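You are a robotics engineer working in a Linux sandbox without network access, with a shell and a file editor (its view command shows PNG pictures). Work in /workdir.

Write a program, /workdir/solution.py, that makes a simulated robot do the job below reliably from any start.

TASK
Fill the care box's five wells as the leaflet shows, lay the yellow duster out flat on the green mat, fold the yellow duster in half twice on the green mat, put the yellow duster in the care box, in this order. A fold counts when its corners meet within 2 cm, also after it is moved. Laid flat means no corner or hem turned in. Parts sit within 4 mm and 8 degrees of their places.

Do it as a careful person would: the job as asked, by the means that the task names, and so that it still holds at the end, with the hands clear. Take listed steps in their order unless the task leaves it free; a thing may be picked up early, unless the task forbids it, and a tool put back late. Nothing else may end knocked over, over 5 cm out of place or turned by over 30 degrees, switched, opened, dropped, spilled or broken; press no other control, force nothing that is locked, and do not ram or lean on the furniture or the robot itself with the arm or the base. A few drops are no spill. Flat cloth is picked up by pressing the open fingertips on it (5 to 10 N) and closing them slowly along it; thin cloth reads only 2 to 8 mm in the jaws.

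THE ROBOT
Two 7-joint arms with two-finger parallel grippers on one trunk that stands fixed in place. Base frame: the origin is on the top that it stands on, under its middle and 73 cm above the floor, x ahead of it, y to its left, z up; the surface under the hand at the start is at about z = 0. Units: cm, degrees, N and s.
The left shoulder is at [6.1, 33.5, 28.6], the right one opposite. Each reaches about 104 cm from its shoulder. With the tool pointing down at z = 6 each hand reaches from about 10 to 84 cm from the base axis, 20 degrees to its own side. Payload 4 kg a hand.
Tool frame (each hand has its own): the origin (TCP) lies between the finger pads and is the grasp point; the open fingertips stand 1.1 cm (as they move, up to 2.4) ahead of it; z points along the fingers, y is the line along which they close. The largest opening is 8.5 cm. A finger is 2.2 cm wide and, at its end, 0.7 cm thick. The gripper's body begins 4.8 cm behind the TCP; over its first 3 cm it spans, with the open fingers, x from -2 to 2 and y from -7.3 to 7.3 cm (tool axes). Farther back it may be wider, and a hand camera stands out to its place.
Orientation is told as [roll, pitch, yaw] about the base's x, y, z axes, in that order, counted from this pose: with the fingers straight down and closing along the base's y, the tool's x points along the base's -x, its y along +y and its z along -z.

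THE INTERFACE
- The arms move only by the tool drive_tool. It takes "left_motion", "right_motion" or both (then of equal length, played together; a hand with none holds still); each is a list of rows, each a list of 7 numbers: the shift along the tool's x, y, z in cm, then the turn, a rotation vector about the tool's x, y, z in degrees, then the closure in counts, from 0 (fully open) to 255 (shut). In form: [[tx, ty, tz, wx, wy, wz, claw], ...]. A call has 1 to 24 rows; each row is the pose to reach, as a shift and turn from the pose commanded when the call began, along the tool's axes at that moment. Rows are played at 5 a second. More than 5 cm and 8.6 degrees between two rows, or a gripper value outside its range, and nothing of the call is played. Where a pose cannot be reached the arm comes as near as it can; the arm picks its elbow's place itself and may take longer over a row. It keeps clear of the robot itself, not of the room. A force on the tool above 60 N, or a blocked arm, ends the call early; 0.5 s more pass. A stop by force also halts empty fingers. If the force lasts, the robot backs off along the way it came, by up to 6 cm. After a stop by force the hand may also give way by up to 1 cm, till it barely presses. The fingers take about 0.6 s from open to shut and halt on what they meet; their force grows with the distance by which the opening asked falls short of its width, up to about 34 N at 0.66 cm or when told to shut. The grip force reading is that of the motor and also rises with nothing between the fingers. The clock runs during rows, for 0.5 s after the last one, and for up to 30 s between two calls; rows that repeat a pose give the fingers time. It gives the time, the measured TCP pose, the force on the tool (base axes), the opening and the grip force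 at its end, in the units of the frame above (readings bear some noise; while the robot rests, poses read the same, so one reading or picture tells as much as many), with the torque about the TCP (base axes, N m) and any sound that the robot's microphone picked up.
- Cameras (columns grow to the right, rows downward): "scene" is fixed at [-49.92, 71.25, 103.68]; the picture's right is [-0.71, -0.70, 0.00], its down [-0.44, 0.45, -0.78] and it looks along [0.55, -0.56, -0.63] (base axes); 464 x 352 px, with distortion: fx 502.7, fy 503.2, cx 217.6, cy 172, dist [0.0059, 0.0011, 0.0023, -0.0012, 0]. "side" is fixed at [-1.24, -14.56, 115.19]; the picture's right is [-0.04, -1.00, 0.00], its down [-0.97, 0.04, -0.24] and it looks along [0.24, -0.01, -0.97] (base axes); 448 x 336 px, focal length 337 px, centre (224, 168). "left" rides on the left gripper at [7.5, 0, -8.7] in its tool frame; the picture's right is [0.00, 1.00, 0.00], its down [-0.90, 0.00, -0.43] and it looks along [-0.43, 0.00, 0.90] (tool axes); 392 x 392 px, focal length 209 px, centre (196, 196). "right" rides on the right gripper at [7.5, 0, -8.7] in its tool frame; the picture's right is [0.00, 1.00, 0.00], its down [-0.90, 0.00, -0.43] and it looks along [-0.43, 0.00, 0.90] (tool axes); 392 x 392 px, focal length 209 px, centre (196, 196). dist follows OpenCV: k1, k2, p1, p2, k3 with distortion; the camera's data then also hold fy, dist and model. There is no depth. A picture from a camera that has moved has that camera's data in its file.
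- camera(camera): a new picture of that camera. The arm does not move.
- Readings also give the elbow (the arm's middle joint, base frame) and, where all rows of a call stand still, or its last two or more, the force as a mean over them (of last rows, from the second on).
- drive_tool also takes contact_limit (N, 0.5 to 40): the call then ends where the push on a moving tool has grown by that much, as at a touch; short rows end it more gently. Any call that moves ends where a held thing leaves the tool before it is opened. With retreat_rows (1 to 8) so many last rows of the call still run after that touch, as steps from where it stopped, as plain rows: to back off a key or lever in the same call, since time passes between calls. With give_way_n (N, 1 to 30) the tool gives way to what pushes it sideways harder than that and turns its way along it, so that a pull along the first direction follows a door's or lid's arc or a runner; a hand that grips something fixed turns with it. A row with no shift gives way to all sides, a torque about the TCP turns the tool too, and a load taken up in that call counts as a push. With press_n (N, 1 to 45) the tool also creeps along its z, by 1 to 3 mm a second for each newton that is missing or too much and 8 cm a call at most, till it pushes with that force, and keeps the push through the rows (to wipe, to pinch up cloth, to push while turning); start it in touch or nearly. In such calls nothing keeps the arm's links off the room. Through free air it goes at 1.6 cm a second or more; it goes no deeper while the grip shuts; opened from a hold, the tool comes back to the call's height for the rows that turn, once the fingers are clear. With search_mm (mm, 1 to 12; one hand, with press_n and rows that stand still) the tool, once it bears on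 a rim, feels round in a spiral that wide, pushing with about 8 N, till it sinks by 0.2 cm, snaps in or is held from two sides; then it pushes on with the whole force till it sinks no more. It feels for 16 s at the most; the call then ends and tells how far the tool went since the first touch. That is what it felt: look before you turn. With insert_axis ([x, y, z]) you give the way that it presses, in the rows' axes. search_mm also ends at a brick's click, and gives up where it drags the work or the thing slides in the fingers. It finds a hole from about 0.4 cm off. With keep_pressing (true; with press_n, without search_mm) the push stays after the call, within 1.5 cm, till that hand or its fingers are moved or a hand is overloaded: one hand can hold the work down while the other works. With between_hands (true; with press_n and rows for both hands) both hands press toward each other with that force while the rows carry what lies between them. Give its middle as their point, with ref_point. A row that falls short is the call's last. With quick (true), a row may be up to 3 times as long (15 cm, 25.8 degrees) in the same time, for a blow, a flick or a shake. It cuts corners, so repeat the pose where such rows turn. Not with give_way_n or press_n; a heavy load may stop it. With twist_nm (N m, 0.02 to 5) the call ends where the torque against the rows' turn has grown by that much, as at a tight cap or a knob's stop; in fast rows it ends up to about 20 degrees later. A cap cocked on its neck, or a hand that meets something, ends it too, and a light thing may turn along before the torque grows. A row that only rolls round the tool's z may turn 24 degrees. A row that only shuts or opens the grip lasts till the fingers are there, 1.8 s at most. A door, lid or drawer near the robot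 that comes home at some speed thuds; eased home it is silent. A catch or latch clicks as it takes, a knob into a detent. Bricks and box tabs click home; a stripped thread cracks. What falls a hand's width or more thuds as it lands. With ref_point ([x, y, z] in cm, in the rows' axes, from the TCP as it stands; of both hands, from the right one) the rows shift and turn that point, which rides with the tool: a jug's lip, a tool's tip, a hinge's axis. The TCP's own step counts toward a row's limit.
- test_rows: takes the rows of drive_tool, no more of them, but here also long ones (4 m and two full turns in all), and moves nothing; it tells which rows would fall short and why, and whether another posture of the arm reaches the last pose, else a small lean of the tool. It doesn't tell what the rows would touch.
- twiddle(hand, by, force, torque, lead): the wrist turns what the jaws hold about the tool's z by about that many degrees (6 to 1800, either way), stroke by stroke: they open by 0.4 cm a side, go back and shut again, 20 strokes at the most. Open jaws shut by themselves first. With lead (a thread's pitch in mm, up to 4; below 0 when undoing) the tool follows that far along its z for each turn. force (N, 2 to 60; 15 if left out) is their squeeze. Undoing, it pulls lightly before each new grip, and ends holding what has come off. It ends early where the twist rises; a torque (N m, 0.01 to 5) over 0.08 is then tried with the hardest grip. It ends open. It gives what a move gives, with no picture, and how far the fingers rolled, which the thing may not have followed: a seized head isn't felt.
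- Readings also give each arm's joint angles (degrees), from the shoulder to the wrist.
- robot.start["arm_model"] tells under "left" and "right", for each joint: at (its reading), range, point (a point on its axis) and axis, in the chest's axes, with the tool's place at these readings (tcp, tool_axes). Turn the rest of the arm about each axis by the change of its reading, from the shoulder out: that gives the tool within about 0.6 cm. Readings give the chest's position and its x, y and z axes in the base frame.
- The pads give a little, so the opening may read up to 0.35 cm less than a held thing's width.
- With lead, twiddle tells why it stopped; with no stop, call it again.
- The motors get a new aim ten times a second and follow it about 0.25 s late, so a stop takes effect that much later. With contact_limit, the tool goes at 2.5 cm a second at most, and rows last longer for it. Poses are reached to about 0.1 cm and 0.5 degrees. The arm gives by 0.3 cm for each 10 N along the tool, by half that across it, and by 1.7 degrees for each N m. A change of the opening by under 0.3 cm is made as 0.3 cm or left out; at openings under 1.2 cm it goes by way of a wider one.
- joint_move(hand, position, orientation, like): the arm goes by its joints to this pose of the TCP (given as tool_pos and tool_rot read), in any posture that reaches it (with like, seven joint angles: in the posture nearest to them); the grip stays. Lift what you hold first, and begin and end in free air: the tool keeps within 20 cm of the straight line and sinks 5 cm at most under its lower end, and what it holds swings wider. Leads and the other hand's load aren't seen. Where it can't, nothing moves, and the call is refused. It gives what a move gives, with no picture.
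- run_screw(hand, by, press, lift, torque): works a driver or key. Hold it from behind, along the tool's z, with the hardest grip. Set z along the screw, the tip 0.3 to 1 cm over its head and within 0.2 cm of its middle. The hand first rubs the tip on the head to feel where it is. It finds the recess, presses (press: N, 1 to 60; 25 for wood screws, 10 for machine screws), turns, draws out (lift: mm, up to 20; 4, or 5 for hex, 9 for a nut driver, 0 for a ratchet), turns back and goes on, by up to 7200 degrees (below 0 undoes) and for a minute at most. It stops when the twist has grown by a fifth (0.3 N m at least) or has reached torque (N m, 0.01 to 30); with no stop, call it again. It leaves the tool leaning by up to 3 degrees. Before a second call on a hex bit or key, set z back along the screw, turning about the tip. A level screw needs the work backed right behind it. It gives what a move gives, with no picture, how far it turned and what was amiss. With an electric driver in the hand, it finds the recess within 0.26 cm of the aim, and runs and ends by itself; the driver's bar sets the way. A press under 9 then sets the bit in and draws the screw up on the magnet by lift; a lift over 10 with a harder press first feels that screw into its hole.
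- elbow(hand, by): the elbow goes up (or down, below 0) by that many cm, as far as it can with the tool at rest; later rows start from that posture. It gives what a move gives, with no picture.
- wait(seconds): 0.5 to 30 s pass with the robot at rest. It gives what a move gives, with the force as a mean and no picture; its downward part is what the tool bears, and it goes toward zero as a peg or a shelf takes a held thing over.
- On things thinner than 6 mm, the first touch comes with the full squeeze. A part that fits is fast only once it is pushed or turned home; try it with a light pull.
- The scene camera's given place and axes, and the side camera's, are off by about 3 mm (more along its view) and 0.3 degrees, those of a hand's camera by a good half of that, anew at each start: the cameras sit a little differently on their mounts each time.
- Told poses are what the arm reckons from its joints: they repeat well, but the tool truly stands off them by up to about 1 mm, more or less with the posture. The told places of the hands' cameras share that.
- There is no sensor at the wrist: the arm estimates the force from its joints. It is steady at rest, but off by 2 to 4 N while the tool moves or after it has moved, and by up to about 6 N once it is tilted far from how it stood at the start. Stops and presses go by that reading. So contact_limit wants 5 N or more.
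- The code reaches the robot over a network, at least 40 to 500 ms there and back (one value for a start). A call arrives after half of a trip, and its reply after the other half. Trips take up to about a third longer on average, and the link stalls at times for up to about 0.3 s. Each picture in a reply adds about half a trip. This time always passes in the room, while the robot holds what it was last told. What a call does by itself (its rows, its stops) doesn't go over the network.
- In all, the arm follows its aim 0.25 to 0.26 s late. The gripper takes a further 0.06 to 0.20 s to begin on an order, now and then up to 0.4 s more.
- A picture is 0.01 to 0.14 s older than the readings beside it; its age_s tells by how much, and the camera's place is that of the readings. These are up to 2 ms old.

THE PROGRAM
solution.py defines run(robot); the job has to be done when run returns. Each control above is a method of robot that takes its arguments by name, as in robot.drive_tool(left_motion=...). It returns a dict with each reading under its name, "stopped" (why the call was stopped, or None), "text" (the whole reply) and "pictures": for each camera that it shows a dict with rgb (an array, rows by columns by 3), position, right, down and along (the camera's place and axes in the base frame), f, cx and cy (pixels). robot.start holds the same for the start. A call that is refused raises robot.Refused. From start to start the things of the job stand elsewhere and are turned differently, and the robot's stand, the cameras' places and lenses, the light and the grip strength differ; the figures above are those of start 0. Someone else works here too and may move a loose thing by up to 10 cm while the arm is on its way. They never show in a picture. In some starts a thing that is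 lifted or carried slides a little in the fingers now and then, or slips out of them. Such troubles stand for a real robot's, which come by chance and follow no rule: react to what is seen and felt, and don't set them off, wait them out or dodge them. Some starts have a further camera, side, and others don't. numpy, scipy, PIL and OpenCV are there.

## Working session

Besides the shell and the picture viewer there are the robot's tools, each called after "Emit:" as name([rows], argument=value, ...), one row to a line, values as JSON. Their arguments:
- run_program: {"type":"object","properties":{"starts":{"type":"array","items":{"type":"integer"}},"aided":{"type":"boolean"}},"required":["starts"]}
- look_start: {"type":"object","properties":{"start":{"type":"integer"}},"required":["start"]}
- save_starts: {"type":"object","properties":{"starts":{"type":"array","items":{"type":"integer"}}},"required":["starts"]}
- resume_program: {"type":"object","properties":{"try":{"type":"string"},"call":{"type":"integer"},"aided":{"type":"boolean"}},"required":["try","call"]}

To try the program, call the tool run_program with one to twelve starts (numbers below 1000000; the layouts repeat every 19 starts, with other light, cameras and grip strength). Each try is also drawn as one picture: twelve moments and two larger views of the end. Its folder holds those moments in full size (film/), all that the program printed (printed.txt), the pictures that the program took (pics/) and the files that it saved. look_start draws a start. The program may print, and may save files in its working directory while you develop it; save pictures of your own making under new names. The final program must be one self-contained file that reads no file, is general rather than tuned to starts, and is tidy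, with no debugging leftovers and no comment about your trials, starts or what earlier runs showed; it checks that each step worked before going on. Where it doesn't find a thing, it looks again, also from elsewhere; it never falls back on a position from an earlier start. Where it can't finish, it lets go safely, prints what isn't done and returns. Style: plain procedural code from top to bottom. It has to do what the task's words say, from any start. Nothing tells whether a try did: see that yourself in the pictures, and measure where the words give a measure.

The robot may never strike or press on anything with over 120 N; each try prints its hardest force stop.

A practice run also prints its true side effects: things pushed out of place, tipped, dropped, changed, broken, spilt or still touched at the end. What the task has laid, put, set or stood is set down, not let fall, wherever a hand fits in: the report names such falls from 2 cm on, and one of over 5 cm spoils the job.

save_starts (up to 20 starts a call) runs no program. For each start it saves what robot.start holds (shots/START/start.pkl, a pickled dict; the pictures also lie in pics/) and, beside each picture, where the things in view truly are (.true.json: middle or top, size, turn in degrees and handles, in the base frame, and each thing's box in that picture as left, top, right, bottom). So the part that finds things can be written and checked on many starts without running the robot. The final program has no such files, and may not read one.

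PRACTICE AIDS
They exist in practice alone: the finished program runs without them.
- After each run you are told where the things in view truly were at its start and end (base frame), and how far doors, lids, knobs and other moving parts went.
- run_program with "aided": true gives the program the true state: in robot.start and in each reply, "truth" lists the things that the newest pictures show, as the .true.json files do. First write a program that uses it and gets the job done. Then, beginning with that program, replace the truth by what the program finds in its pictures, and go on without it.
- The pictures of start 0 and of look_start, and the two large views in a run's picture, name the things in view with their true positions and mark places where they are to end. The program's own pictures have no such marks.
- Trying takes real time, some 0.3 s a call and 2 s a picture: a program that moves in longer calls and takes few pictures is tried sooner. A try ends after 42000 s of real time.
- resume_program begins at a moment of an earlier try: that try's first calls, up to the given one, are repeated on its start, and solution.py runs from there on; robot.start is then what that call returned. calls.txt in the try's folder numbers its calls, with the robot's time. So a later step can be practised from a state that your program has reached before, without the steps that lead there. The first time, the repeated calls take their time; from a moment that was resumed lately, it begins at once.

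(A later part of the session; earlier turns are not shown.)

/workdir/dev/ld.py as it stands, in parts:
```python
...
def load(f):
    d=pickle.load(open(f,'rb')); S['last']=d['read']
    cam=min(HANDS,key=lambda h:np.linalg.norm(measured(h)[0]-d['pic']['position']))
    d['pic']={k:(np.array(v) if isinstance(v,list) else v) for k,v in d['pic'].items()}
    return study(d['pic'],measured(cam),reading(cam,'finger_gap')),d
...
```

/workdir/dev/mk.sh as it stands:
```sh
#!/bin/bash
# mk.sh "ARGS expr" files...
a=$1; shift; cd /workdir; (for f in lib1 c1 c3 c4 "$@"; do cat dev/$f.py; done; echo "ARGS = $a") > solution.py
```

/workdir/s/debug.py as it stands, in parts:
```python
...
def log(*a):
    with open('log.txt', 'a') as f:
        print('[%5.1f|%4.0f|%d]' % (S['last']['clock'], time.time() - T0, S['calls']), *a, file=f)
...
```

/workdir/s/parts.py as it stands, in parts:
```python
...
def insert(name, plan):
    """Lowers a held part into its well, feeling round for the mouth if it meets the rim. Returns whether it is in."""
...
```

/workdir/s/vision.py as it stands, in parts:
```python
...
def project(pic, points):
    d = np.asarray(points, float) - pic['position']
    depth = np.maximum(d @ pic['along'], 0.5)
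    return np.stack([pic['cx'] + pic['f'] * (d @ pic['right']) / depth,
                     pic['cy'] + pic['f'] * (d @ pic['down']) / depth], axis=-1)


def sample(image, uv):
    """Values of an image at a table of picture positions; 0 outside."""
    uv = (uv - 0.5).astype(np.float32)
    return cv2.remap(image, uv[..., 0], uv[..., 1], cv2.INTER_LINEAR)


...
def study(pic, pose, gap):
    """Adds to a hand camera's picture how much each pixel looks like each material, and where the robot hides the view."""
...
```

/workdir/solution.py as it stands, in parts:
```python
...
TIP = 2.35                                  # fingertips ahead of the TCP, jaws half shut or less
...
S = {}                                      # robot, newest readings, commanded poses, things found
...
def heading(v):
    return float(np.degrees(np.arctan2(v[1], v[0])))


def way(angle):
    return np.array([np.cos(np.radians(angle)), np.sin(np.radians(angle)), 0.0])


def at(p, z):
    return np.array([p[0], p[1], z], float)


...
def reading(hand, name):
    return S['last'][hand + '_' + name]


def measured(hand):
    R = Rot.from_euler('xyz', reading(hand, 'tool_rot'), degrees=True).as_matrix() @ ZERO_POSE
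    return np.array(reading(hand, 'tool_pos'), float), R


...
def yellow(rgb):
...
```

```bash
cd /workdir; python3 - <<'E'
import sys; sys.path.insert(0,'dev')
from t48 import *
for pat in ('046','047','051'):
  for d in sorted(glob.glob('runs/'+pat+'*'),key=lambda d:int(d.split('start')[1])):
    T={}
    for l in open(d+'/log.txt'):
        m=re.search(r'\] (\w+) duster (\[\[.*\]\])',l)
        if m: T[m.group(1)]=np.array(ast.literal_eval(m.group(2)))
        if 'RESULT flat' in l: F=T.get('smooth',T.get('op')); T={}
        if 'RESULT fold1' in l and 'hang' in T:
            c=F.mean(axis=0); o=[int(np.argmax((F-c)[:,:2]@v)) for v in ([-1,1],[1,1],[1,-1],[-1,-1])]
            H=T['hang'][o]; G=T['fold1'][o]
            print(pat,d.split('start')[1],'hang z',H[:,2],'x',H[:,0]-H[:,0].mean(),'final',(G[1]-G[0])[:2],(G[2]-G[3])[:2])
E
```

```text
046 69 hang z [ 2.7  3.2  3.0  2.8] x [-0.8 -0.4  0.8  0.5] final [ 0.2 -0.2] [ 0.5 -0.6]
046 70 hang z [ 2.8  2.9  2.9  3.2] x [-0.6  0.6  0.1 -0.1] final [ 0.5  0.0] [ 0.3 -0.3]
046 71 hang z [ 3.1  3.3  3.1  3.2] x [-0.5 -0.4  1.0 -0.2] final [ 0.9 -0.3] [ 0.5 -0.2]
046 72 hang z [ 2.8  2.7  3.0  2.7] x [-1.2  0.5  1.3 -0.7] final [ 0.5  0.3] [ 0.7  0.2]
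046 73 hang z [ 3.4  3.0  3.0  3.5] x [-1.6  0.1  0.8  0.9] final [-0.1  1.0] [ 0.2  0.2]
046 74 hang z [ 3.1  2.7  3.1  2.8] x [-1.4 -0.9  1.5  0.8] final [ 0.3  1.1] [ 0.5  0.4]
046 75 hang z [ 2.9  3.1  2.9  2.8] x [ 0.0  0.8 -0.4 -0.5] final [ 0.6  0.2] [ 0.5 -0.2]
046 76 hang z [ 3.4  2.8  2.9  3.0] x [-0.2 -0.2  0.3  0.0] final [-0.2  0.5] [ 0.5 -0.2]
046 77 hang z [ 2.9  2.7  2.7  3.0] x [-0.2  0.3  0.0 -0.1] final [ 0.2  0.7] [ 0.6  0.2]
046 78 hang z [ 2.8  2.9  3.1  2.9] x [-0.1  0.1  0.6 -0.6] final [ 1.1 -0.2] [ 0.7  0.3]
046 79 hang z [ 2.9  2.8  3.2  3.1] x [-0.6 -0.4  0.5  0.4] final [ 0.5  0.7] [ 0.5  0.5]
046 80 hang z [ 2.9  3.0  3.3  3.0] x [-0.8 -0.3  0.7  0.3] final [ 0.3  0.5] [ 0.6  0.3]
047 81 hang z [ 3.1  2.8  2.9  3.0] x [-0.0  0.2  0.1 -0.2] final [ 0.6  0.7] [ 0.2  0.3]
047 81 hang z [ 3.2  2.8  1.5  4.5] x [-0.1 -0.1  2.0 -1.7] final [ 0.5  2.2] [-1.3  3.5]
047 82 hang z [ 2.9  2.7  2.9  2.9] x [ 0.1  0.1 -0.0 -0.1] final [-0.1 -0.2] [ 0.8 -0.7]
047 82 hang z [ 2.8  2.9  2.7  2.9] x [-0.5 -0.2  0.4  0.3] final [ 0.3 -0.1] [ 0.4 -0.3]
047 83 hang z [ 3.1  3.7  3.3  2.6] x [-0.4  0.4  0.6 -0.6] final [ 1.6 -1.3] [ 0.7  0.0]
047 83 hang z [ 2.9  3.8  3.3  2.8] x [-0.9  0.4  1.0 -0.3] final [ 1.5 -1.4] [ 0.9 -0.2]
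047 84 hang z [ 3.0  3.3  3.3  3.1] x [-0.8 -0.4  1.4 -0.4] final [ 0.7 -0.1] [ 0.6 -0.5]
047 85 hang z [ 3.1  2.9  3.0  2.6] x [ 0.3  0.4 -0.2 -0.6] final [ 0.2  1.4] [ 0.6  0.5]
047 85 hang z [ 3.8  3.3  2.8  3.1] x [-2.1  1.6  0.2  0.1] final [-0.5  1.1] [ 0.4  0.1]
047 86 hang z [ 2.8  3.0  2.8  3.1] x [-1.8 -0.2  1.3  0.8] final [ 0.5  0.2] [ 0.4 -0.1]
047 87 hang z [ 2.8  2.8  3.1  2.8] x [ 0.4  0.6  0.2 -1.4] final [ 0.5 -0.3] [ 0.7 -0.2]
047 87 hang z [ 3.1  3.4  3.1  2.8] x [-0.4 -0.5  0.6  0.3] final [ 0.3  0.2] [ 0.7  0.4]
047 88 hang z [ 2.9  2.7  3.0  3.1] x [-0.3 -0.1  0.9 -0.4] final [ 0.4  0.1] [ 0.1  0.0]
047 89 hang z [ 3.2  3.2  3.2  2.9] x [ 0.1  0.3 -0.3 -0.1] final [ 0.3  0.1] [ 1.3  0.0]
047 90 hang z [ 2.9  2.8  2.8  2.9] x [-1.2  0.4  0.8  0.1] final [ 0.1  0.3] [ 0.4  0.3]
047 90 hang z [ 2.9  3.0  3.1  2.9] x [-0.4 -0.3  0.8 -0.2] final [ 0.4  0.4] [ 0.5  0.5]
047 91 hang z [ 3.2  3.1  3.0  3.7] x [-0.8 -0.6  1.1  0.2] final [ 0.5  0.1] [-0.1 -0.2]
047 92 hang z [ 2.9  2.8  3.0  2.7] x [-0.8  0.9 -0.1  0.0] final [ 0.4  1.1] [ 0.6  0.6]
047 92 hang z [ 2.9  2.8  3.0  2.7] x [ 0.0  0.7 -0.3 -0.4] final [ 0.8  0.6] [ 0.5  0.2]
051 93 hang z [ 2.9  2.7  2.7  2.8] x [-0.7  0.3  0.3  0.1] final [ 0.0  0.3] [ 0.3  0.2]
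051 93 hang z [ 2.8  2.8  2.8  3.1] x [-0.1  0.1  0.5 -0.5] final [ 0.2 -0.2] [ 0.5 -0.1]
051 94 hang z [ 3.1  2.9  3.1  2.8] x [-0.1  0.1  0.2 -0.2] final [ 0.2  0.3] [ 0.7  0.4]
051 95 hang z [ 2.9  2.8  2.7  2.7] x [ 0.0  0.1  0.0 -0.2] final [ 0.3  0.5] [ 0.5  0.2]
051 95 hang z [ 3.6  3.1  3.1  2.9] x [-0.8  0.1  0.7 -0.1] final [-0.4  0.6] [ 0.6  0.0]
051 96 hang z [ 2.7  2.7  3.2  2.9] x [-0.5 -0.2  1.1 -0.5] final [ 0.7  0.6] [ 0.4  0.1]
051 96 hang z [ 2.9  3.1  3.3  5.1] x [-0.9 -0.6  1.3  0.4] final [ 0.5  0.5] [-0.2  0.1]
051 97 hang z [ 2.9  2.9  3.4  3.1] x [-2.2  1.1  0.9  0.3] final [ 0.1  0.4] [ 0.4  0.3]
051 97 hang z [ 3.3  2.8  3.1  4.5] x [-1.5  0.6  0.6  0.3] final [-0.1  2.1] [-0.3  1.1]
051 98 hang z [ 2.8  3.1  2.9  3.2] x [-0.5 -0.2  0.4  0.2] final [ 0.4 -0.2] [ 0.4  0.3]
051 99 hang z [ 2.9  2.7  2.7  3.0] x [-0.1  0.3  0.1 -0.4] final [ 0.2  0.3] [ 0.0 -0.1]
051 100 hang z [ 3.0  2.8  2.8  2.7] x [-0.9  0.4  0.9 -0.2] final [ 0.4  1.1] [ 0.5  0.3]
051 101 hang z [ 2.8  2.9  4.1  3.0] x [-1.0  0.1  1.8 -0.9] final [ 0.6  0.1] [ 4.7  4.6]
051 101 hang z [ 2.7  2.8  3.2  5.0] x [-1.1  0.7  1.1 -0.7] final [ 0.5  0.6] [-1.9 -0.1]
051 102 hang z [ 3.0  2.8  3.0  3.3] x [-0.2 -0.2  0.5 -0.1] final [ 0.2  1.0] [ 0.2 -0.2]
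051 102 hang z [ 3.0  3.3  2.7  3.0] x [-0.7  0.6  0.2 -0.1] final [ 0.2 -0.1] [ 0.4 -0.1]
051 103 hang z [ 3.2  2.7  3.1  3.3] x [-0.0  0.3 -0.0 -0.2] final [ 0.4  0.4] [ 0.4  0.1]
051 103 hang z [ 5.6  3.3  3.1  3.3] x [ 0.1  0.8  1.0 -1.8] final [-1.3 -1.4] [ 0.1 -1.4]
051 104 hang z [ 2.8  2.9  3.2  2.5] x [-0.5  0.6  0.1 -0.3] final [ 0.7  0.4] [ 0.6  0.4]
051 104 hang z [ 2.8  3.2  2.9  2.9] x [ 0.2  1.0 -0.5 -0.8] final [ 1.1  0.1] [ 0.4  0.3]
```

```bash
cd /workdir; cat s/vision.py | sed -n 1,90p; cat > dev/t50.py <<'E'
import sys,glob,pickle,re; sys.path.insert(0,'.')
from solution import *
import solution as so
np.set_printoptions(precision=1,suppress=True,linewidth=200)
for f in sorted(f for p in sys.argv[1].split('+') for f in glob.glob('runs/%s*/p*_arch.pkl'%p)):
    D=pickle.load(open(f,'rb')); S['last']=D['read']
    p,R=measured('right'); pic=study(D['pic'],(p,R),reading('right','finger_gap'))
    tip=p+TIP*R[:,2]; yaw=heading(-R[:,0])
    steps=np.arange(-6,6,0.05); off=np.array([-7,-6,-5,-4,-3,-2,-1,0,1,2,3,4,5,6,7])
    places=at(tip,0.3)+steps[:,None,None]*way(yaw)+off[:,None]*way(yaw+90)
    cloth=sample(yellow(pic['rgb'].astype(np.float32))*pic['open'],project(pic,places))>0.5
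    e=np.where(cloth.any(axis=0),steps[cloth.argmax(axis=0)],9)
    print(f[5:8],f.split('start')[1][:-9],e,'hem %.1f %.1f'%(e[:4].min(),e[-4:].min()))
E
python3 dev/t50.py 044+045+046
```

```text
# ---------------------------------------------------------------- seeing

MAST = (((-3.8, -3.8, 4), (3.8, 3.8, 8)), ((-11, -2.7, 8), (6.5, 2.7, 11)),
        *(((-0.3 * z - 4, -2.2, 10 + z), (-0.3 * z + 2.5, 2.2, 15 + z)) for z in range(0, 30, 5)))


def project(pic, points):
    d = np.asarray(points, float) - pic['position']
    depth = np.maximum(d @ pic['along'], 0.5)
    return np.stack([pic['cx'] + pic['f'] * (d @ pic['right']) / depth,
                     pic['cy'] + pic['f'] * (d @ pic['down']) / depth], axis=-1)


def sample(image, uv):
    """Values of an image at a table of picture positions; 0 outside."""
    uv = (uv - 0.5).astype(np.float32)
    return cv2.remap(image, uv[..., 0], uv[..., 1], cv2.INTER_LINEAR)


def blur(image, sigma):
    return cv2.GaussianBlur(image, (0, 0), sigma)


def between(x, low, high, soft):
    return np.clip(np.minimum(x - low, high - x) / soft + 0.5, 0, 1)


def cover(pic, points):
    """The part of a picture that a convex thing with these points covers."""
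    mask, ahead = np.zeros(pic['rgb'].shape[:2], np.uint8), points[(points - pic['position']) @ pic['along'] > 0]
    if len(ahead):
        cv2.fillConvexPoly(mask, cv2.convexHull(project(pic, ahead).astype(np.int32)), 1)
    return mask > 0


def corners_of(low, high):
    return np.array([[x, y, z] for x in (low[0], high[0]) for y in (low[1], high[1]) for z in (low[2], high[2])])


def study(pic, pose, gap):
    """Adds to a hand camera's picture how much each pixel looks like each material, and where the robot hides the view."""
    rgb = pic['rgb'].astype(np.float32)
    pic['tone'] = tone = np.log(blur(rgb, 0.7) + 8)
    red, blue, light = tone[..., 0] - tone[..., 1], tone[..., 2] - tone[..., 1], tone[..., 1]
    shade = np.clip(70 * np.log(rgb[..., 1] + 8) - 140, 0, 255).astype(np.uint8)
    speckle = blur(cv2.medianBlur(cv2.absdiff(shade, cv2.medianBlur(shade, 7)), 5).astype(np.float32), 1)
    tan = between(blur(red + blue, 1), -0.3, 0.075, 0.06) * between(blur(red - blue, 1), 0.12, 0.8, 0.1)
    gold = between(red, -0.08, 0.47, 0.08) * between(blue, -3, -0.38, 0.12)
    glare = between(red, -0.05, 0.07, 0.04) * between(light, 5.15, 9, 0.2) * np.interp(blue, [-0.25, -0.1, 0.04, 0.08], [1, 0.55, 0.55, 0])
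    pic['maps'] = dict(
        sage=between(red, -0.3, -0.06, 0.06) * between(blue, -0.2, 0.09, 0.06),
        blue=between(blue, 0.095, 0.6, 0.08) * between(red, -0.4, 0.04, 0.06),
        gold=np.maximum(gold, glare).astype(np.float32),
        amber=between(red, 0.33, 1.5, 0.1) * between(blue, -3, -0.24, 0.12),
        white=between(red + blue, -0.16, 0.05, 0.06) * between(red - blue, -0.08, 0.28, 0.08) * between(light, 4.5, 9, 0.4),
        black=between(red, -0.1, 0.1, 0.06) * between(blue, -0.08, 0.16, 0.06) * between(light, 0, 4.9, 0.5),
        cork=tan * between(speckle, 2.6, 99, 1.6) * between(blur(light, 1.5), 4.1, 9, 0.3),
        wood=tan * between(light, 4.7, 9, 0.3),
        green=between(red, -1, -0.25, 0.1) * between(blue, -0.4, 0.05, 0.06))
    tip = np.interp(gap, [4, 8.5], [TIP, 1.1])
    hidden = np.zeros(light.shape, bool)
    for s in (1, -1):
        for low, high in (((-1.2, s * gap / 2, tip - 3.8), (1.2, s * (gap / 2 + 0.9), tip + 0.1)),
                          ((-2, s * (gap / 2 + 0.2), -6), (1.7, s * 7.5, tip - 3.6)), ((-3, 0, -7), (2.2, s * 7.5, -4.8))):
            hidden |= cover(pic, corners_of(low, high) @ pose[1].T + pose[0])
    for low, high in MAST:
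        hidden |= cover(pic, corners_of(low, high))
    pic['open'] = (~hidden).astype(np.float32)
    return pic


def climb(score, start, steps, rounds=5):
    """Pattern search for the best of score, which rates a whole table of guesses at once."""
    best, steps = np.array(start, float), np.array(steps, float)
    free = np.flatnonzero(steps)
    moves = np.zeros((3 ** len(free), len(best)))
    moves[:, free] = np.array(list(np.ndindex(*[3] * len(free)))) - 1
    moves = moves[np.argsort(np.abs(moves).sum(axis=1), kind='stable')]
    moves = moves[np.abs(moves).sum(axis=1) <= 2]
    for _ in range(rounds):
        for _ in range(8):
            values = score(best + moves * steps)
            k = int(np.argmax(values))
            best = best + moves[k] * steps
            if k == 0:
                break
        steps = steps / 2
    return best, float(values[k])


044 38/p14 [2.9 2.9 3.1 3.6 4.  4.  4.  4.1 4.4 4.7 5.  9.  4.3 4.3 4.6] hem 2.9 4.3
044 39/p12 [1.8 1.8 1.8 1.8 1.9 2.2 3.  9.  3.9 2.3 1.9 1.8 1.8 1.8 1.7] hem 1.8 1.7
044 40/p11 [2.1 2.1 2.1 2.1 2.1 2.4 9.  9.  9.  2.5 2.3 2.3 2.3 2.3 2.3] hem 2.1 2.3
044 41/p10 [2.  2.  2.  2.  2.  2.  2.1 5.5 5.3 3.7 2.5 2.3 2.3 2.3 2.4] hem 2.0 2.3
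044 44/p12 [2.2 2.  2.  2.  2.1 2.3 2.8 3.4 2.5 2.1 2.  1.9 1.8 1.8 1.7] hem 2.0 1.7
044 45/p11 [2.6 2.6 2.5 2.5 2.7 2.9 3.  5.9 3.2 2.6 2.5 2.6 2.6 2.6 2.6] hem 2.5 2.6
044 47/p100 [4.1 4.  3.8 3.8 3.6 3.4 3.7 4.9 3.5 3.3 3.4 3.6 3.6 3.6 3.6] hem 3.8 3.6
044 47/p98 [2.4 2.2 2.  1.9 1.6 1.5 1.8 2.6 1.7 1.4 1.4 1.5 1.8 1.9 1.8] hem 1.9 1.5
044 47/p99 [3.3 3.2 3.  2.9 2.6 2.5 2.9 3.7 2.5 2.4 2.5 2.6 2.8 2.8 2.8] hem 2.9 2.6
044 48/p17 [2.1 2.1 1.9 1.9 2.1 2.7 9.  9.  2.8 2.1 1.9 1.9 1.8 1.8 1.8] hem 1.9 1.8
045 57/p24 [1.8 1.8 1.8 1.8 1.8 1.9 2.2 2.7 2.4 2.  1.9 1.9 1.9 1.9 1.9] hem 1.8 1.9
045 58/p23 [1.9 1.9 1.7 1.7 1.7 2.  4.8 9.  9.  2.2 1.8 1.8 1.9 1.9 2. ] hem 1.7 1.8
045 59/p24 [2.4 2.6 2.6 2.6 2.7 2.7 2.9 3.3 9.  9.  2.5 2.4 2.4 2.4 2.4] hem 2.4 2.4
045 59/p42 [2.1 2.1 2.2 2.3 2.5 2.5 2.7 3.2 3.7 3.1 2.6 2.2 2.1 2.1 2. ] hem 2.1 2.0
045 60/p29 [1.8 1.8 1.7 1.7 1.8 2.1 2.5 4.  9.  9.  2.3 1.8 1.4 1.4 1.4] hem 1.7 1.4
045 60/p44 [9.  9.  9.  9.  9.  9.  9.  5.4 4.8 4.2 3.8 3.6 3.6 3.8 4. ] hem 9.0 3.6
045 61/p29 [2.5 2.4 2.3 2.3 2.1 2.1 2.1 2.3 2.8 4.1 5.2 9.  2.1 2.  2.2] hem 2.3 2.0
045 61/p30 [3.3 3.2 3.  3.  3.  3.2 3.2 3.2 3.5 5.3 9.  2.9 2.8 2.9 3. ] hem 3.0 2.8
045 61/p45 [1.5 1.6 1.6 1.6 1.6 1.7 2.6 4.2 2.7 2.1 1.8 1.7 1.6 1.6 1.6] hem 1.5 1.6
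045 62/p28 [1.9 1.8 1.8 1.9 3.1 9.  4.  3.5 3.2 2.9 2.7 2.5 2.4 2.3 2.1] hem 1.8 2.1
045 62/p29 [2.7 2.5 2.5 2.7 3.4 5.6 4.7 4.3 4.  3.7 3.5 3.3 3.2 3.  2.9] hem 2.5 2.9
045 63/p34 [1.5 1.6 1.6 1.6 1.6 1.8 2.1 3.1 4.1 2.4 1.7 1.6 1.6 1.6 1.7] hem 1.5 1.6
045 64/p33 [1.9 1.8 1.7 1.7 1.7 2.1 2.2 2.1 1.9 1.7 1.7 1.6 1.6 1.6 1.6] hem 1.7 1.6
045 64/p34 [2.7 2.7 2.6 2.6 2.7 3.  3.4 3.1 2.9 2.7 2.7 2.6 2.6 2.6 2.6] hem 2.6 2.6
045 64/p35 [3.8 3.7 3.6 3.6 3.8 4.2 4.5 4.2 3.9 3.8 3.8 3.6 3.6 3.6 3.6] hem 3.6 3.6
045 64/p46 [1.2 1.2 1.2 1.3 1.3 1.6 2.5 5.3 1.8 1.5 1.3 1.3 1.3 1.3 1.5] hem 1.2 1.3
045 65/p26 [2.4 2.3 2.4 2.4 2.4 2.5 2.8 9.  9.  5.8 2.8 2.6 2.6 2.7 2.7] hem 2.3 2.6
045 65/p27 [3.1 3.2 3.2 3.3 3.3 3.3 3.5 4.  9.  3.8 3.5 3.3 3.3 3.4 3.4] hem 3.1 3.3
045 65/p44 [2.3 2.4 2.5 2.9 3.2 3.4 3.8 4.1 4.5 5.  4.9 4.1 3.3 2.6 2.6] hem 2.3 2.6
045 65/p45 [2.9 3.1 3.3 3.5 3.9 4.3 4.7 5.2 5.7 9.  5.4 4.3 3.4 3.3 3.3] hem 2.9 3.3
045 66/p30 [2.1 2.  2.  2.  2.  2.1 2.4 5.8 3.7 2.5 2.  1.9 1.9 1.9 2. ] hem 2.0 1.9
045 67/p31 [1.6 1.6 1.6 1.6 1.6 1.8 2.5 5.5 9.  9.  2.  1.6 1.5 1.5 1.6] hem 1.6 1.5
045 68/p30 [3.1 3.2 3.4 3.5 3.8 4.1 4.7 5.4 5.7 5.7 5.9 9.  4.5 3.9 3.1] hem 3.1 3.1
045 68/p49 [3.  2.8 2.7 2.5 2.5 2.8 9.  9.  9.  3.1 2.9 2.5 2.4 2.5 2.6] hem 2.5 2.4
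046 69/p37 [-1.  -1.  -1.  -1.1 -1.1 -1.1 -0.8 -0.  -1.1 -1.3 -1.5 -1.6 -1.6 -1.6 -1.6] hem -1.1 -1.6
046 70/p45 [-1.4 -1.5 -1.5 -1.6 -1.4  2.3  1.3 -1.1 -1.2 -1.5 -1.5 -1.5 -1.4 -1.4 -1.3] hem -1.6 -1.5
046 71/p33 [-1.7 -1.7 -1.6 -1.6 -1.7 -1.6 -1.  -0.5 -1.2 -1.3 -1.3 -1.3 -1.4 -1.4 -1.4] hem -1.7 -1.4
046 72/p27 [-1.3 -1.3 -1.4 -1.4 -1.5 -1.6 -1.2  1.5 -1.4 -1.7 -1.8 -1.7 -1.7 -1.7 -1.6] hem -1.4 -1.7
046 73/p39 [-1.6 -1.6 -1.6 -1.5 -1.5 -1.4 -1.1 -0.6 -0.9 -1.5 -1.6 -1.6 -1.6 -1.6 -1.6] hem -1.6 -1.6
046 74/p29 [-1.5 -1.5 -1.6 -1.6 -1.5  4.  -1.2  1.7  0.7 -0.8 -1.5 -1.6 -1.6 -1.6 -1.5] hem -1.6 -1.6
046 75/p30 [1.4 1.1 9.  4.5 0.4 0.7 4.3 9.  9.  9.  9.  9.  9.  9.  2.5] hem 1.1 2.5
046 76/p36 [-1.8 -1.8 -1.8 -1.8 -1.7 -1.7 -1.3  1.4 -1.5 -1.8 -1.9 -1.9 -1.9 -2.  -2. ] hem -1.8 -2.0
046 77/p31 [-1.6 -1.5 -1.5 -1.5 -1.4 -1.   0.5  3.6  5.2  5.8 -1.3 -1.7 -1.8 -1.7 -1.7] hem -1.6 -1.8
046 78/p31 [1.3 1.2 9.  2.6 0.9 1.1 4.8 5.8 5.1 1.8 1.4 2.5 9.  1.6 1.6] hem 1.2 1.6
046 79/p30 [-0.2 -0.4 -0.6 -0.7 -0.2  0.4  1.2  2.6  4.2  5.5 -0.5 -0.9 -0.9 -0.8 -0.7] hem -0.7 -0.9
046 80/p33 [-0.3 -0.5 -0.6 -0.5 -0.1  2.9  5.5  9.   9.   9.   0.4 -0.  -0.3 -0.4 -0.4] hem -0.6 -0.4
```

```bash
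cd /workdir; ls; ls s dev bak; wc -l s/*.py; cat mk.sh
```

```text
__pycache__
bak
dev
mk.sh
mk12.sh
mk14.sh
mk4.sh
mk6.sh
pics
runs
s
s_old
shots
solution.py
start0
v
bak:
s_044
s_045
s_045b
s_046
s_047
s_050
s_051

dev:
c1.py
c2.py
c3.py
c4.py
c5.py
cloth_032.py
cloth_v1.py
cloth_v2.py
cloth_v3.py
crop.py
data.py
e1.py
e10.py
e11.py
e12.py
e13.py
e14.py
e15.py
e2.py
e3.py
e4.py
e5.py
e6.py
e7.py
e8.py
e9.py
fv.py
kin.py
ld.py
lib0.py
lib1.py
lint.py
mk.sh
mock.py
mock2.py
mock3.py
mock4.py
mock5.py
mock6.py
mock7.py
mock8.py
mock9.py
mont.py
old_hem.py
pm.py
sol_032.py
stats.pkl
stats.py
stats2.py
t1.py
t10.py
t11.py
t12.py
t13.py
t14.py
t15.py
t16.py
t17.py
t18.py
t19.py
t2.py
t20.py
t21.py
t22.py
t23.py
t24.py
t25.py
t26.py
t27.py
t3.py
t30.py
t31.py
t32.py
t33.py
t34.py
t35.py
t36.py
t37.py
t38.py
t39.py
t4.py
t40.py
t41.py
t42.py
t43.py
t44.py
t45.py
t46.py
t47.py
t48.py
t49.py
t5.py
t50.py
t6.py
t7.py
t8.py
t9.py

s:
cloth.py
debug.py
fold.py
main.py
models.py
motion.py
parts.py
places.py
vision.py
x1.py
x10.py
x11.py
x12.py
x13.py
x14.py
x2.py
x3.py
x4.py
x5.py
x6.py
x7.py
x8.py
x9.py
xe.py
xo.py
   569 s/cloth.py
    33 s/debug.py
   133 s/fold.py
    28 s/main.py
   177 s/models.py
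   311 s/motion.py
   499 s/parts.py
   109 s/places.py
    90 s/vision.py
    88 s/x1.py
    54 s/x10.py
   120 s/x11.py
   119 s/x12.py
    28 s/x13.py
   184 s/x14.py
     7 s/x2.py
     9 s/x3.py
    71 s/x4.py
    56 s/x5.py
    41 s/x6.py
    12 s/x7.py
    30 s/x8.py
    19 s/x9.py
     6 s/xe.py
    21 s/xo.py
  2814 total
#!/bin/bash
cd /workdir; (cat s/motion.py s/debug.py; for f in "$@"; do cat s/$f.py; done) > solution.py
python3 dev/lint.py solution.py
```

```bash
cd /workdir; cat s/fold.py
```

```text
# ---------------------------------------------------------------- folding and stowing the duster

def lay_crease(plan, trail):
    """Lifts the pinched duster, so that its halves hang together, and lays it down with that crease leading."""
    du('ridge')  #D
    swing(plan['grips'], plan['lift'], step=3.2, hold=1)
    du('hang')  #D
    lay(plan['grips'], plan['lay'], plan.get('slant', 0))
    du('laid')  #D
    S.update(held=[measured(hand)[0] for hand in HANDS], trail=trail)


def fold_once(outline):
    """Folds the flat duster across. The middle of each side is measured from the hem that was not pinched."""
    far_left, near_left, near_right, far_right = corners(outline)
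    sense = -np.sign(way(S['trail'])[0])
    left, right = ((far + near) / 2 + unit(far - near) * (sense * max(0, SIDE - dist(far, near)) / 2 - 0.25)
                   for far, near in ((far_left, near_left), (far_right, near_right)))
    inward, closing = 2 * unit(right - left), heading(left - right) - 90
    spots = {'left': (on_cloth(left + inward), closing, 5), 'right': (on_cloth(right - inward), closing, 5)}
    reach = max(11, NEAREST + 34 - S['mat'][0][0])
    plan = first_reached((plan for end in (on_mat(reach, -3), on_mat(reach - 0.7, -1.5), on_mat(reach, 1)) for margin in (6, 9)
                          for plan in lay_plans(spots, lay_way(end, 0, 14.6, 28), wrap(-closing), 0.2, margin)), 4.6)
    if plan and take_cloth(plan['poses'], (left + right) / 2, 4.6, 10):
        lay_crease(plan, 180)
        release(HANDS, 5)
    return look_at_duster(on_mat(reach - 6.4, -2), 38, tag='fold1')


def crease_plan(left, right, yaw):
    """The plan by which two hands that face each other fold the strip."""
    middle, places = at(left + right, 0) / 2, lay_way(on_mat(4.6, -1), -90, 12.8, 21)
    return dict(cost=0, slant=42, grips={'left': (at(left - middle, 0), yaw), 'right': (at(right - middle, 0), yaw + 180)},
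                lift=[(place, spin, 0.4) for place, spin, _ in lift_keys(middle, places[0], -yaw)],
                lay=[(at(place, max(place[2], 2.4)), -yaw, 0.4) for place in places[1:]])


def take_arch():
    """Shuts the right hand on both layers of the arch; from one side, if its crown props the jaws. Returns whether it has them."""
    p, R = S['aim']['right']
    for aside in (0, 1.5, -1.5):
        play({'right': [(p + f * aside * R[:, 1], R, c)
                        for f, c in zip((0, 0.5, 1, 1, 1), (claw(4), claw(2.5), claw(1.3), SHUT, SHUT))]})
        log('GAPS', [reading(h, 'finger_gap') for h in HANDS]); picture('right', 'ridge_r')  #D
        if reading('right', 'finger_gap') < 0.75:
            return reading('right', 'finger_gap') > TWO_LAYERS
        play({'right': [(p, R, claw(4))] * 3})
    return False


def fold_again(outline):
    """Folds the strip in half.

    The left hand pinches the crease and draws it up and back. That raises both layers of the open side in an arch
    between the open fingers of the right hand, which takes it by its faces.
    """
    far_left, near_left, near_right, far_right = corners(outline)
    far, near = (far_left + far_right) / 2, (near_left + near_right) / 2
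    yaw = heading(far - near)
    back, aside = way(yaw), 0.4 * way(yaw + 90)
    left, right, axes = at(far - V['inset'] * back + aside, 0.5), at(near + 1.8 * back + aside, 1.2), downward(yaw + 180, -20)
    poses = {'left': at_tips(left, downward(yaw, V['tilt'])), 'right': at_tips(right, axes)}
    plan = dict(crease_plan(left, right, yaw), poses=poses)
    if reach_down(plan, 4.4) or repose('right', (poses['right'][0] + [-4, -20, 20], axes)) and reach_down(plan, 4.4):
        move({'right': [(*poses['right'], claw(6.5))]}, hold=1)
        picture('left', 'down_l')  #D
        if take_cloth({'left': poses['left']}, far if V['inset'] > 1.2 else near, 4.4, 6, TWO_LAYERS):
            picture('left', 'ridge_l'); picture('right', 'down_r')  #D
            p, R = measured('left')
            left, right = p + TIP * R[:, 2], right + 2.7 * back
            move({'left': [at_tips(at(left + draw * back, 5), downward(yaw, -17)) for draw in (0, 2.2)],
                  'right': [at_tips(right + draw * back, axes) for draw in (-2, 0)]}, step=1.5, hold=1)
            du('arch'); picture('right', 'arch')  #D
            if take_arch() and holds_cloth(HANDS):
                lay_crease(crease_plan(left + 2.2 * back, right, yaw), 90)
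                log('GAPS', [reading(h, 'finger_gap') for h in HANDS]); picture('right', 'laid_r')  #D
        release(HANDS, 4)
    return look_at_duster(on_mat(4.6, 4, 0.7), 30, 'right', tag='fold2')


def is_folded(outline, depth, width, allowance):
    """Whether an outline is that of layers that lie on each other."""
    sides, cuts = measures(outline)
    return np.abs(sides - [width, depth, width, depth] - 0.5).max() < 0.9 + allowance and cuts.max() < 1.05 + allowance


def trail(outline, places, tag):
    """Takes the packet by the middle of its second crease and trails it through places, which also squares its layers."""
    _, _, near_right, far_right = corners(outline)
    yaw = heading(far_right - near_right)
    place = on_cloth((far_right + near_right) / 2 + 0.85 * way(yaw + 90), 3)
    plan = dict(cost=0, poses={'right': leaning('right', place, yaw, 7 * way(yaw - 90))}, grips={'right': (ORIGIN, yaw)},
                lift=[(at(place, 6), 0, 0)], lay=[(p, S['box'][1] - yaw, 0) for p in places])
    if reach_down(plan, 3.1):
        pinch(['right'], 3.1, 8, {'right': way(yaw + 90)})
        du('taken'); picture('right', 'ridge_s')  #D
        if reading('right', 'finger_gap') > TWO_LAYERS:
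            swing(plan['grips'], plan['lift'] + plan['lay'], step=2.5)
            du('carried'); picture('right', 'carried')  #D
        release(['right'], 5)
    return look_at_duster(at(places[-1] + 6 * way(90), floor_under(places[-1][None])[0] + 0.55), 32, 'right', tag=tag)


def lies_in_box(outline):
    local = (outline - in_box([3.1, 0, 0])) @ turn(UP, S['box'][1])
    return (np.abs(local[:, :2]) < [10.3, 11.9]).all()


def put_duster_away():
    """Spreads, folds and stows the duster. Where a step goes wrong it begins again with the spreading."""
    shape = look_at_duster(on_mat(-8, 33), 46, tag='heap')
    S.update(held=[], trail=90)
    for allowance in (0, 0.1, 0.2, 0.3, 0.4, 0.5):
        S['done'] = 1
        outline = spread(shape)
        log('RESULT flat')  #D
        S['done'] = 2
        shape = fold_once(outline)
        pairs('fold1')  #D
        if not is_folded(shape['outline'], SIDE / 2, SIDE, allowance):
            continue
        shape = fold_again(shape['outline'])
        pairs('fold2')  #D
        for _ in range(3):
            if is_folded(shape['outline'], SIDE / 2, SIDE / 2, allowance + 0.1) and lies_on_mat(shape['outline']):
                S['done'] = 3
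                shape = trail(shape['outline'], [in_box([3.1, y, z]) for y, z in ((10, 8), (0, 7), (-4, 4), (-6, 2.4))], 'stow')
                pairs('stow')  #D
                if is_folded(shape['outline'], SIDE / 2, SIDE / 2, allowance) and lies_in_box(shape['outline']):
                    return
    raise Failed('the duster does not stay folded')
```

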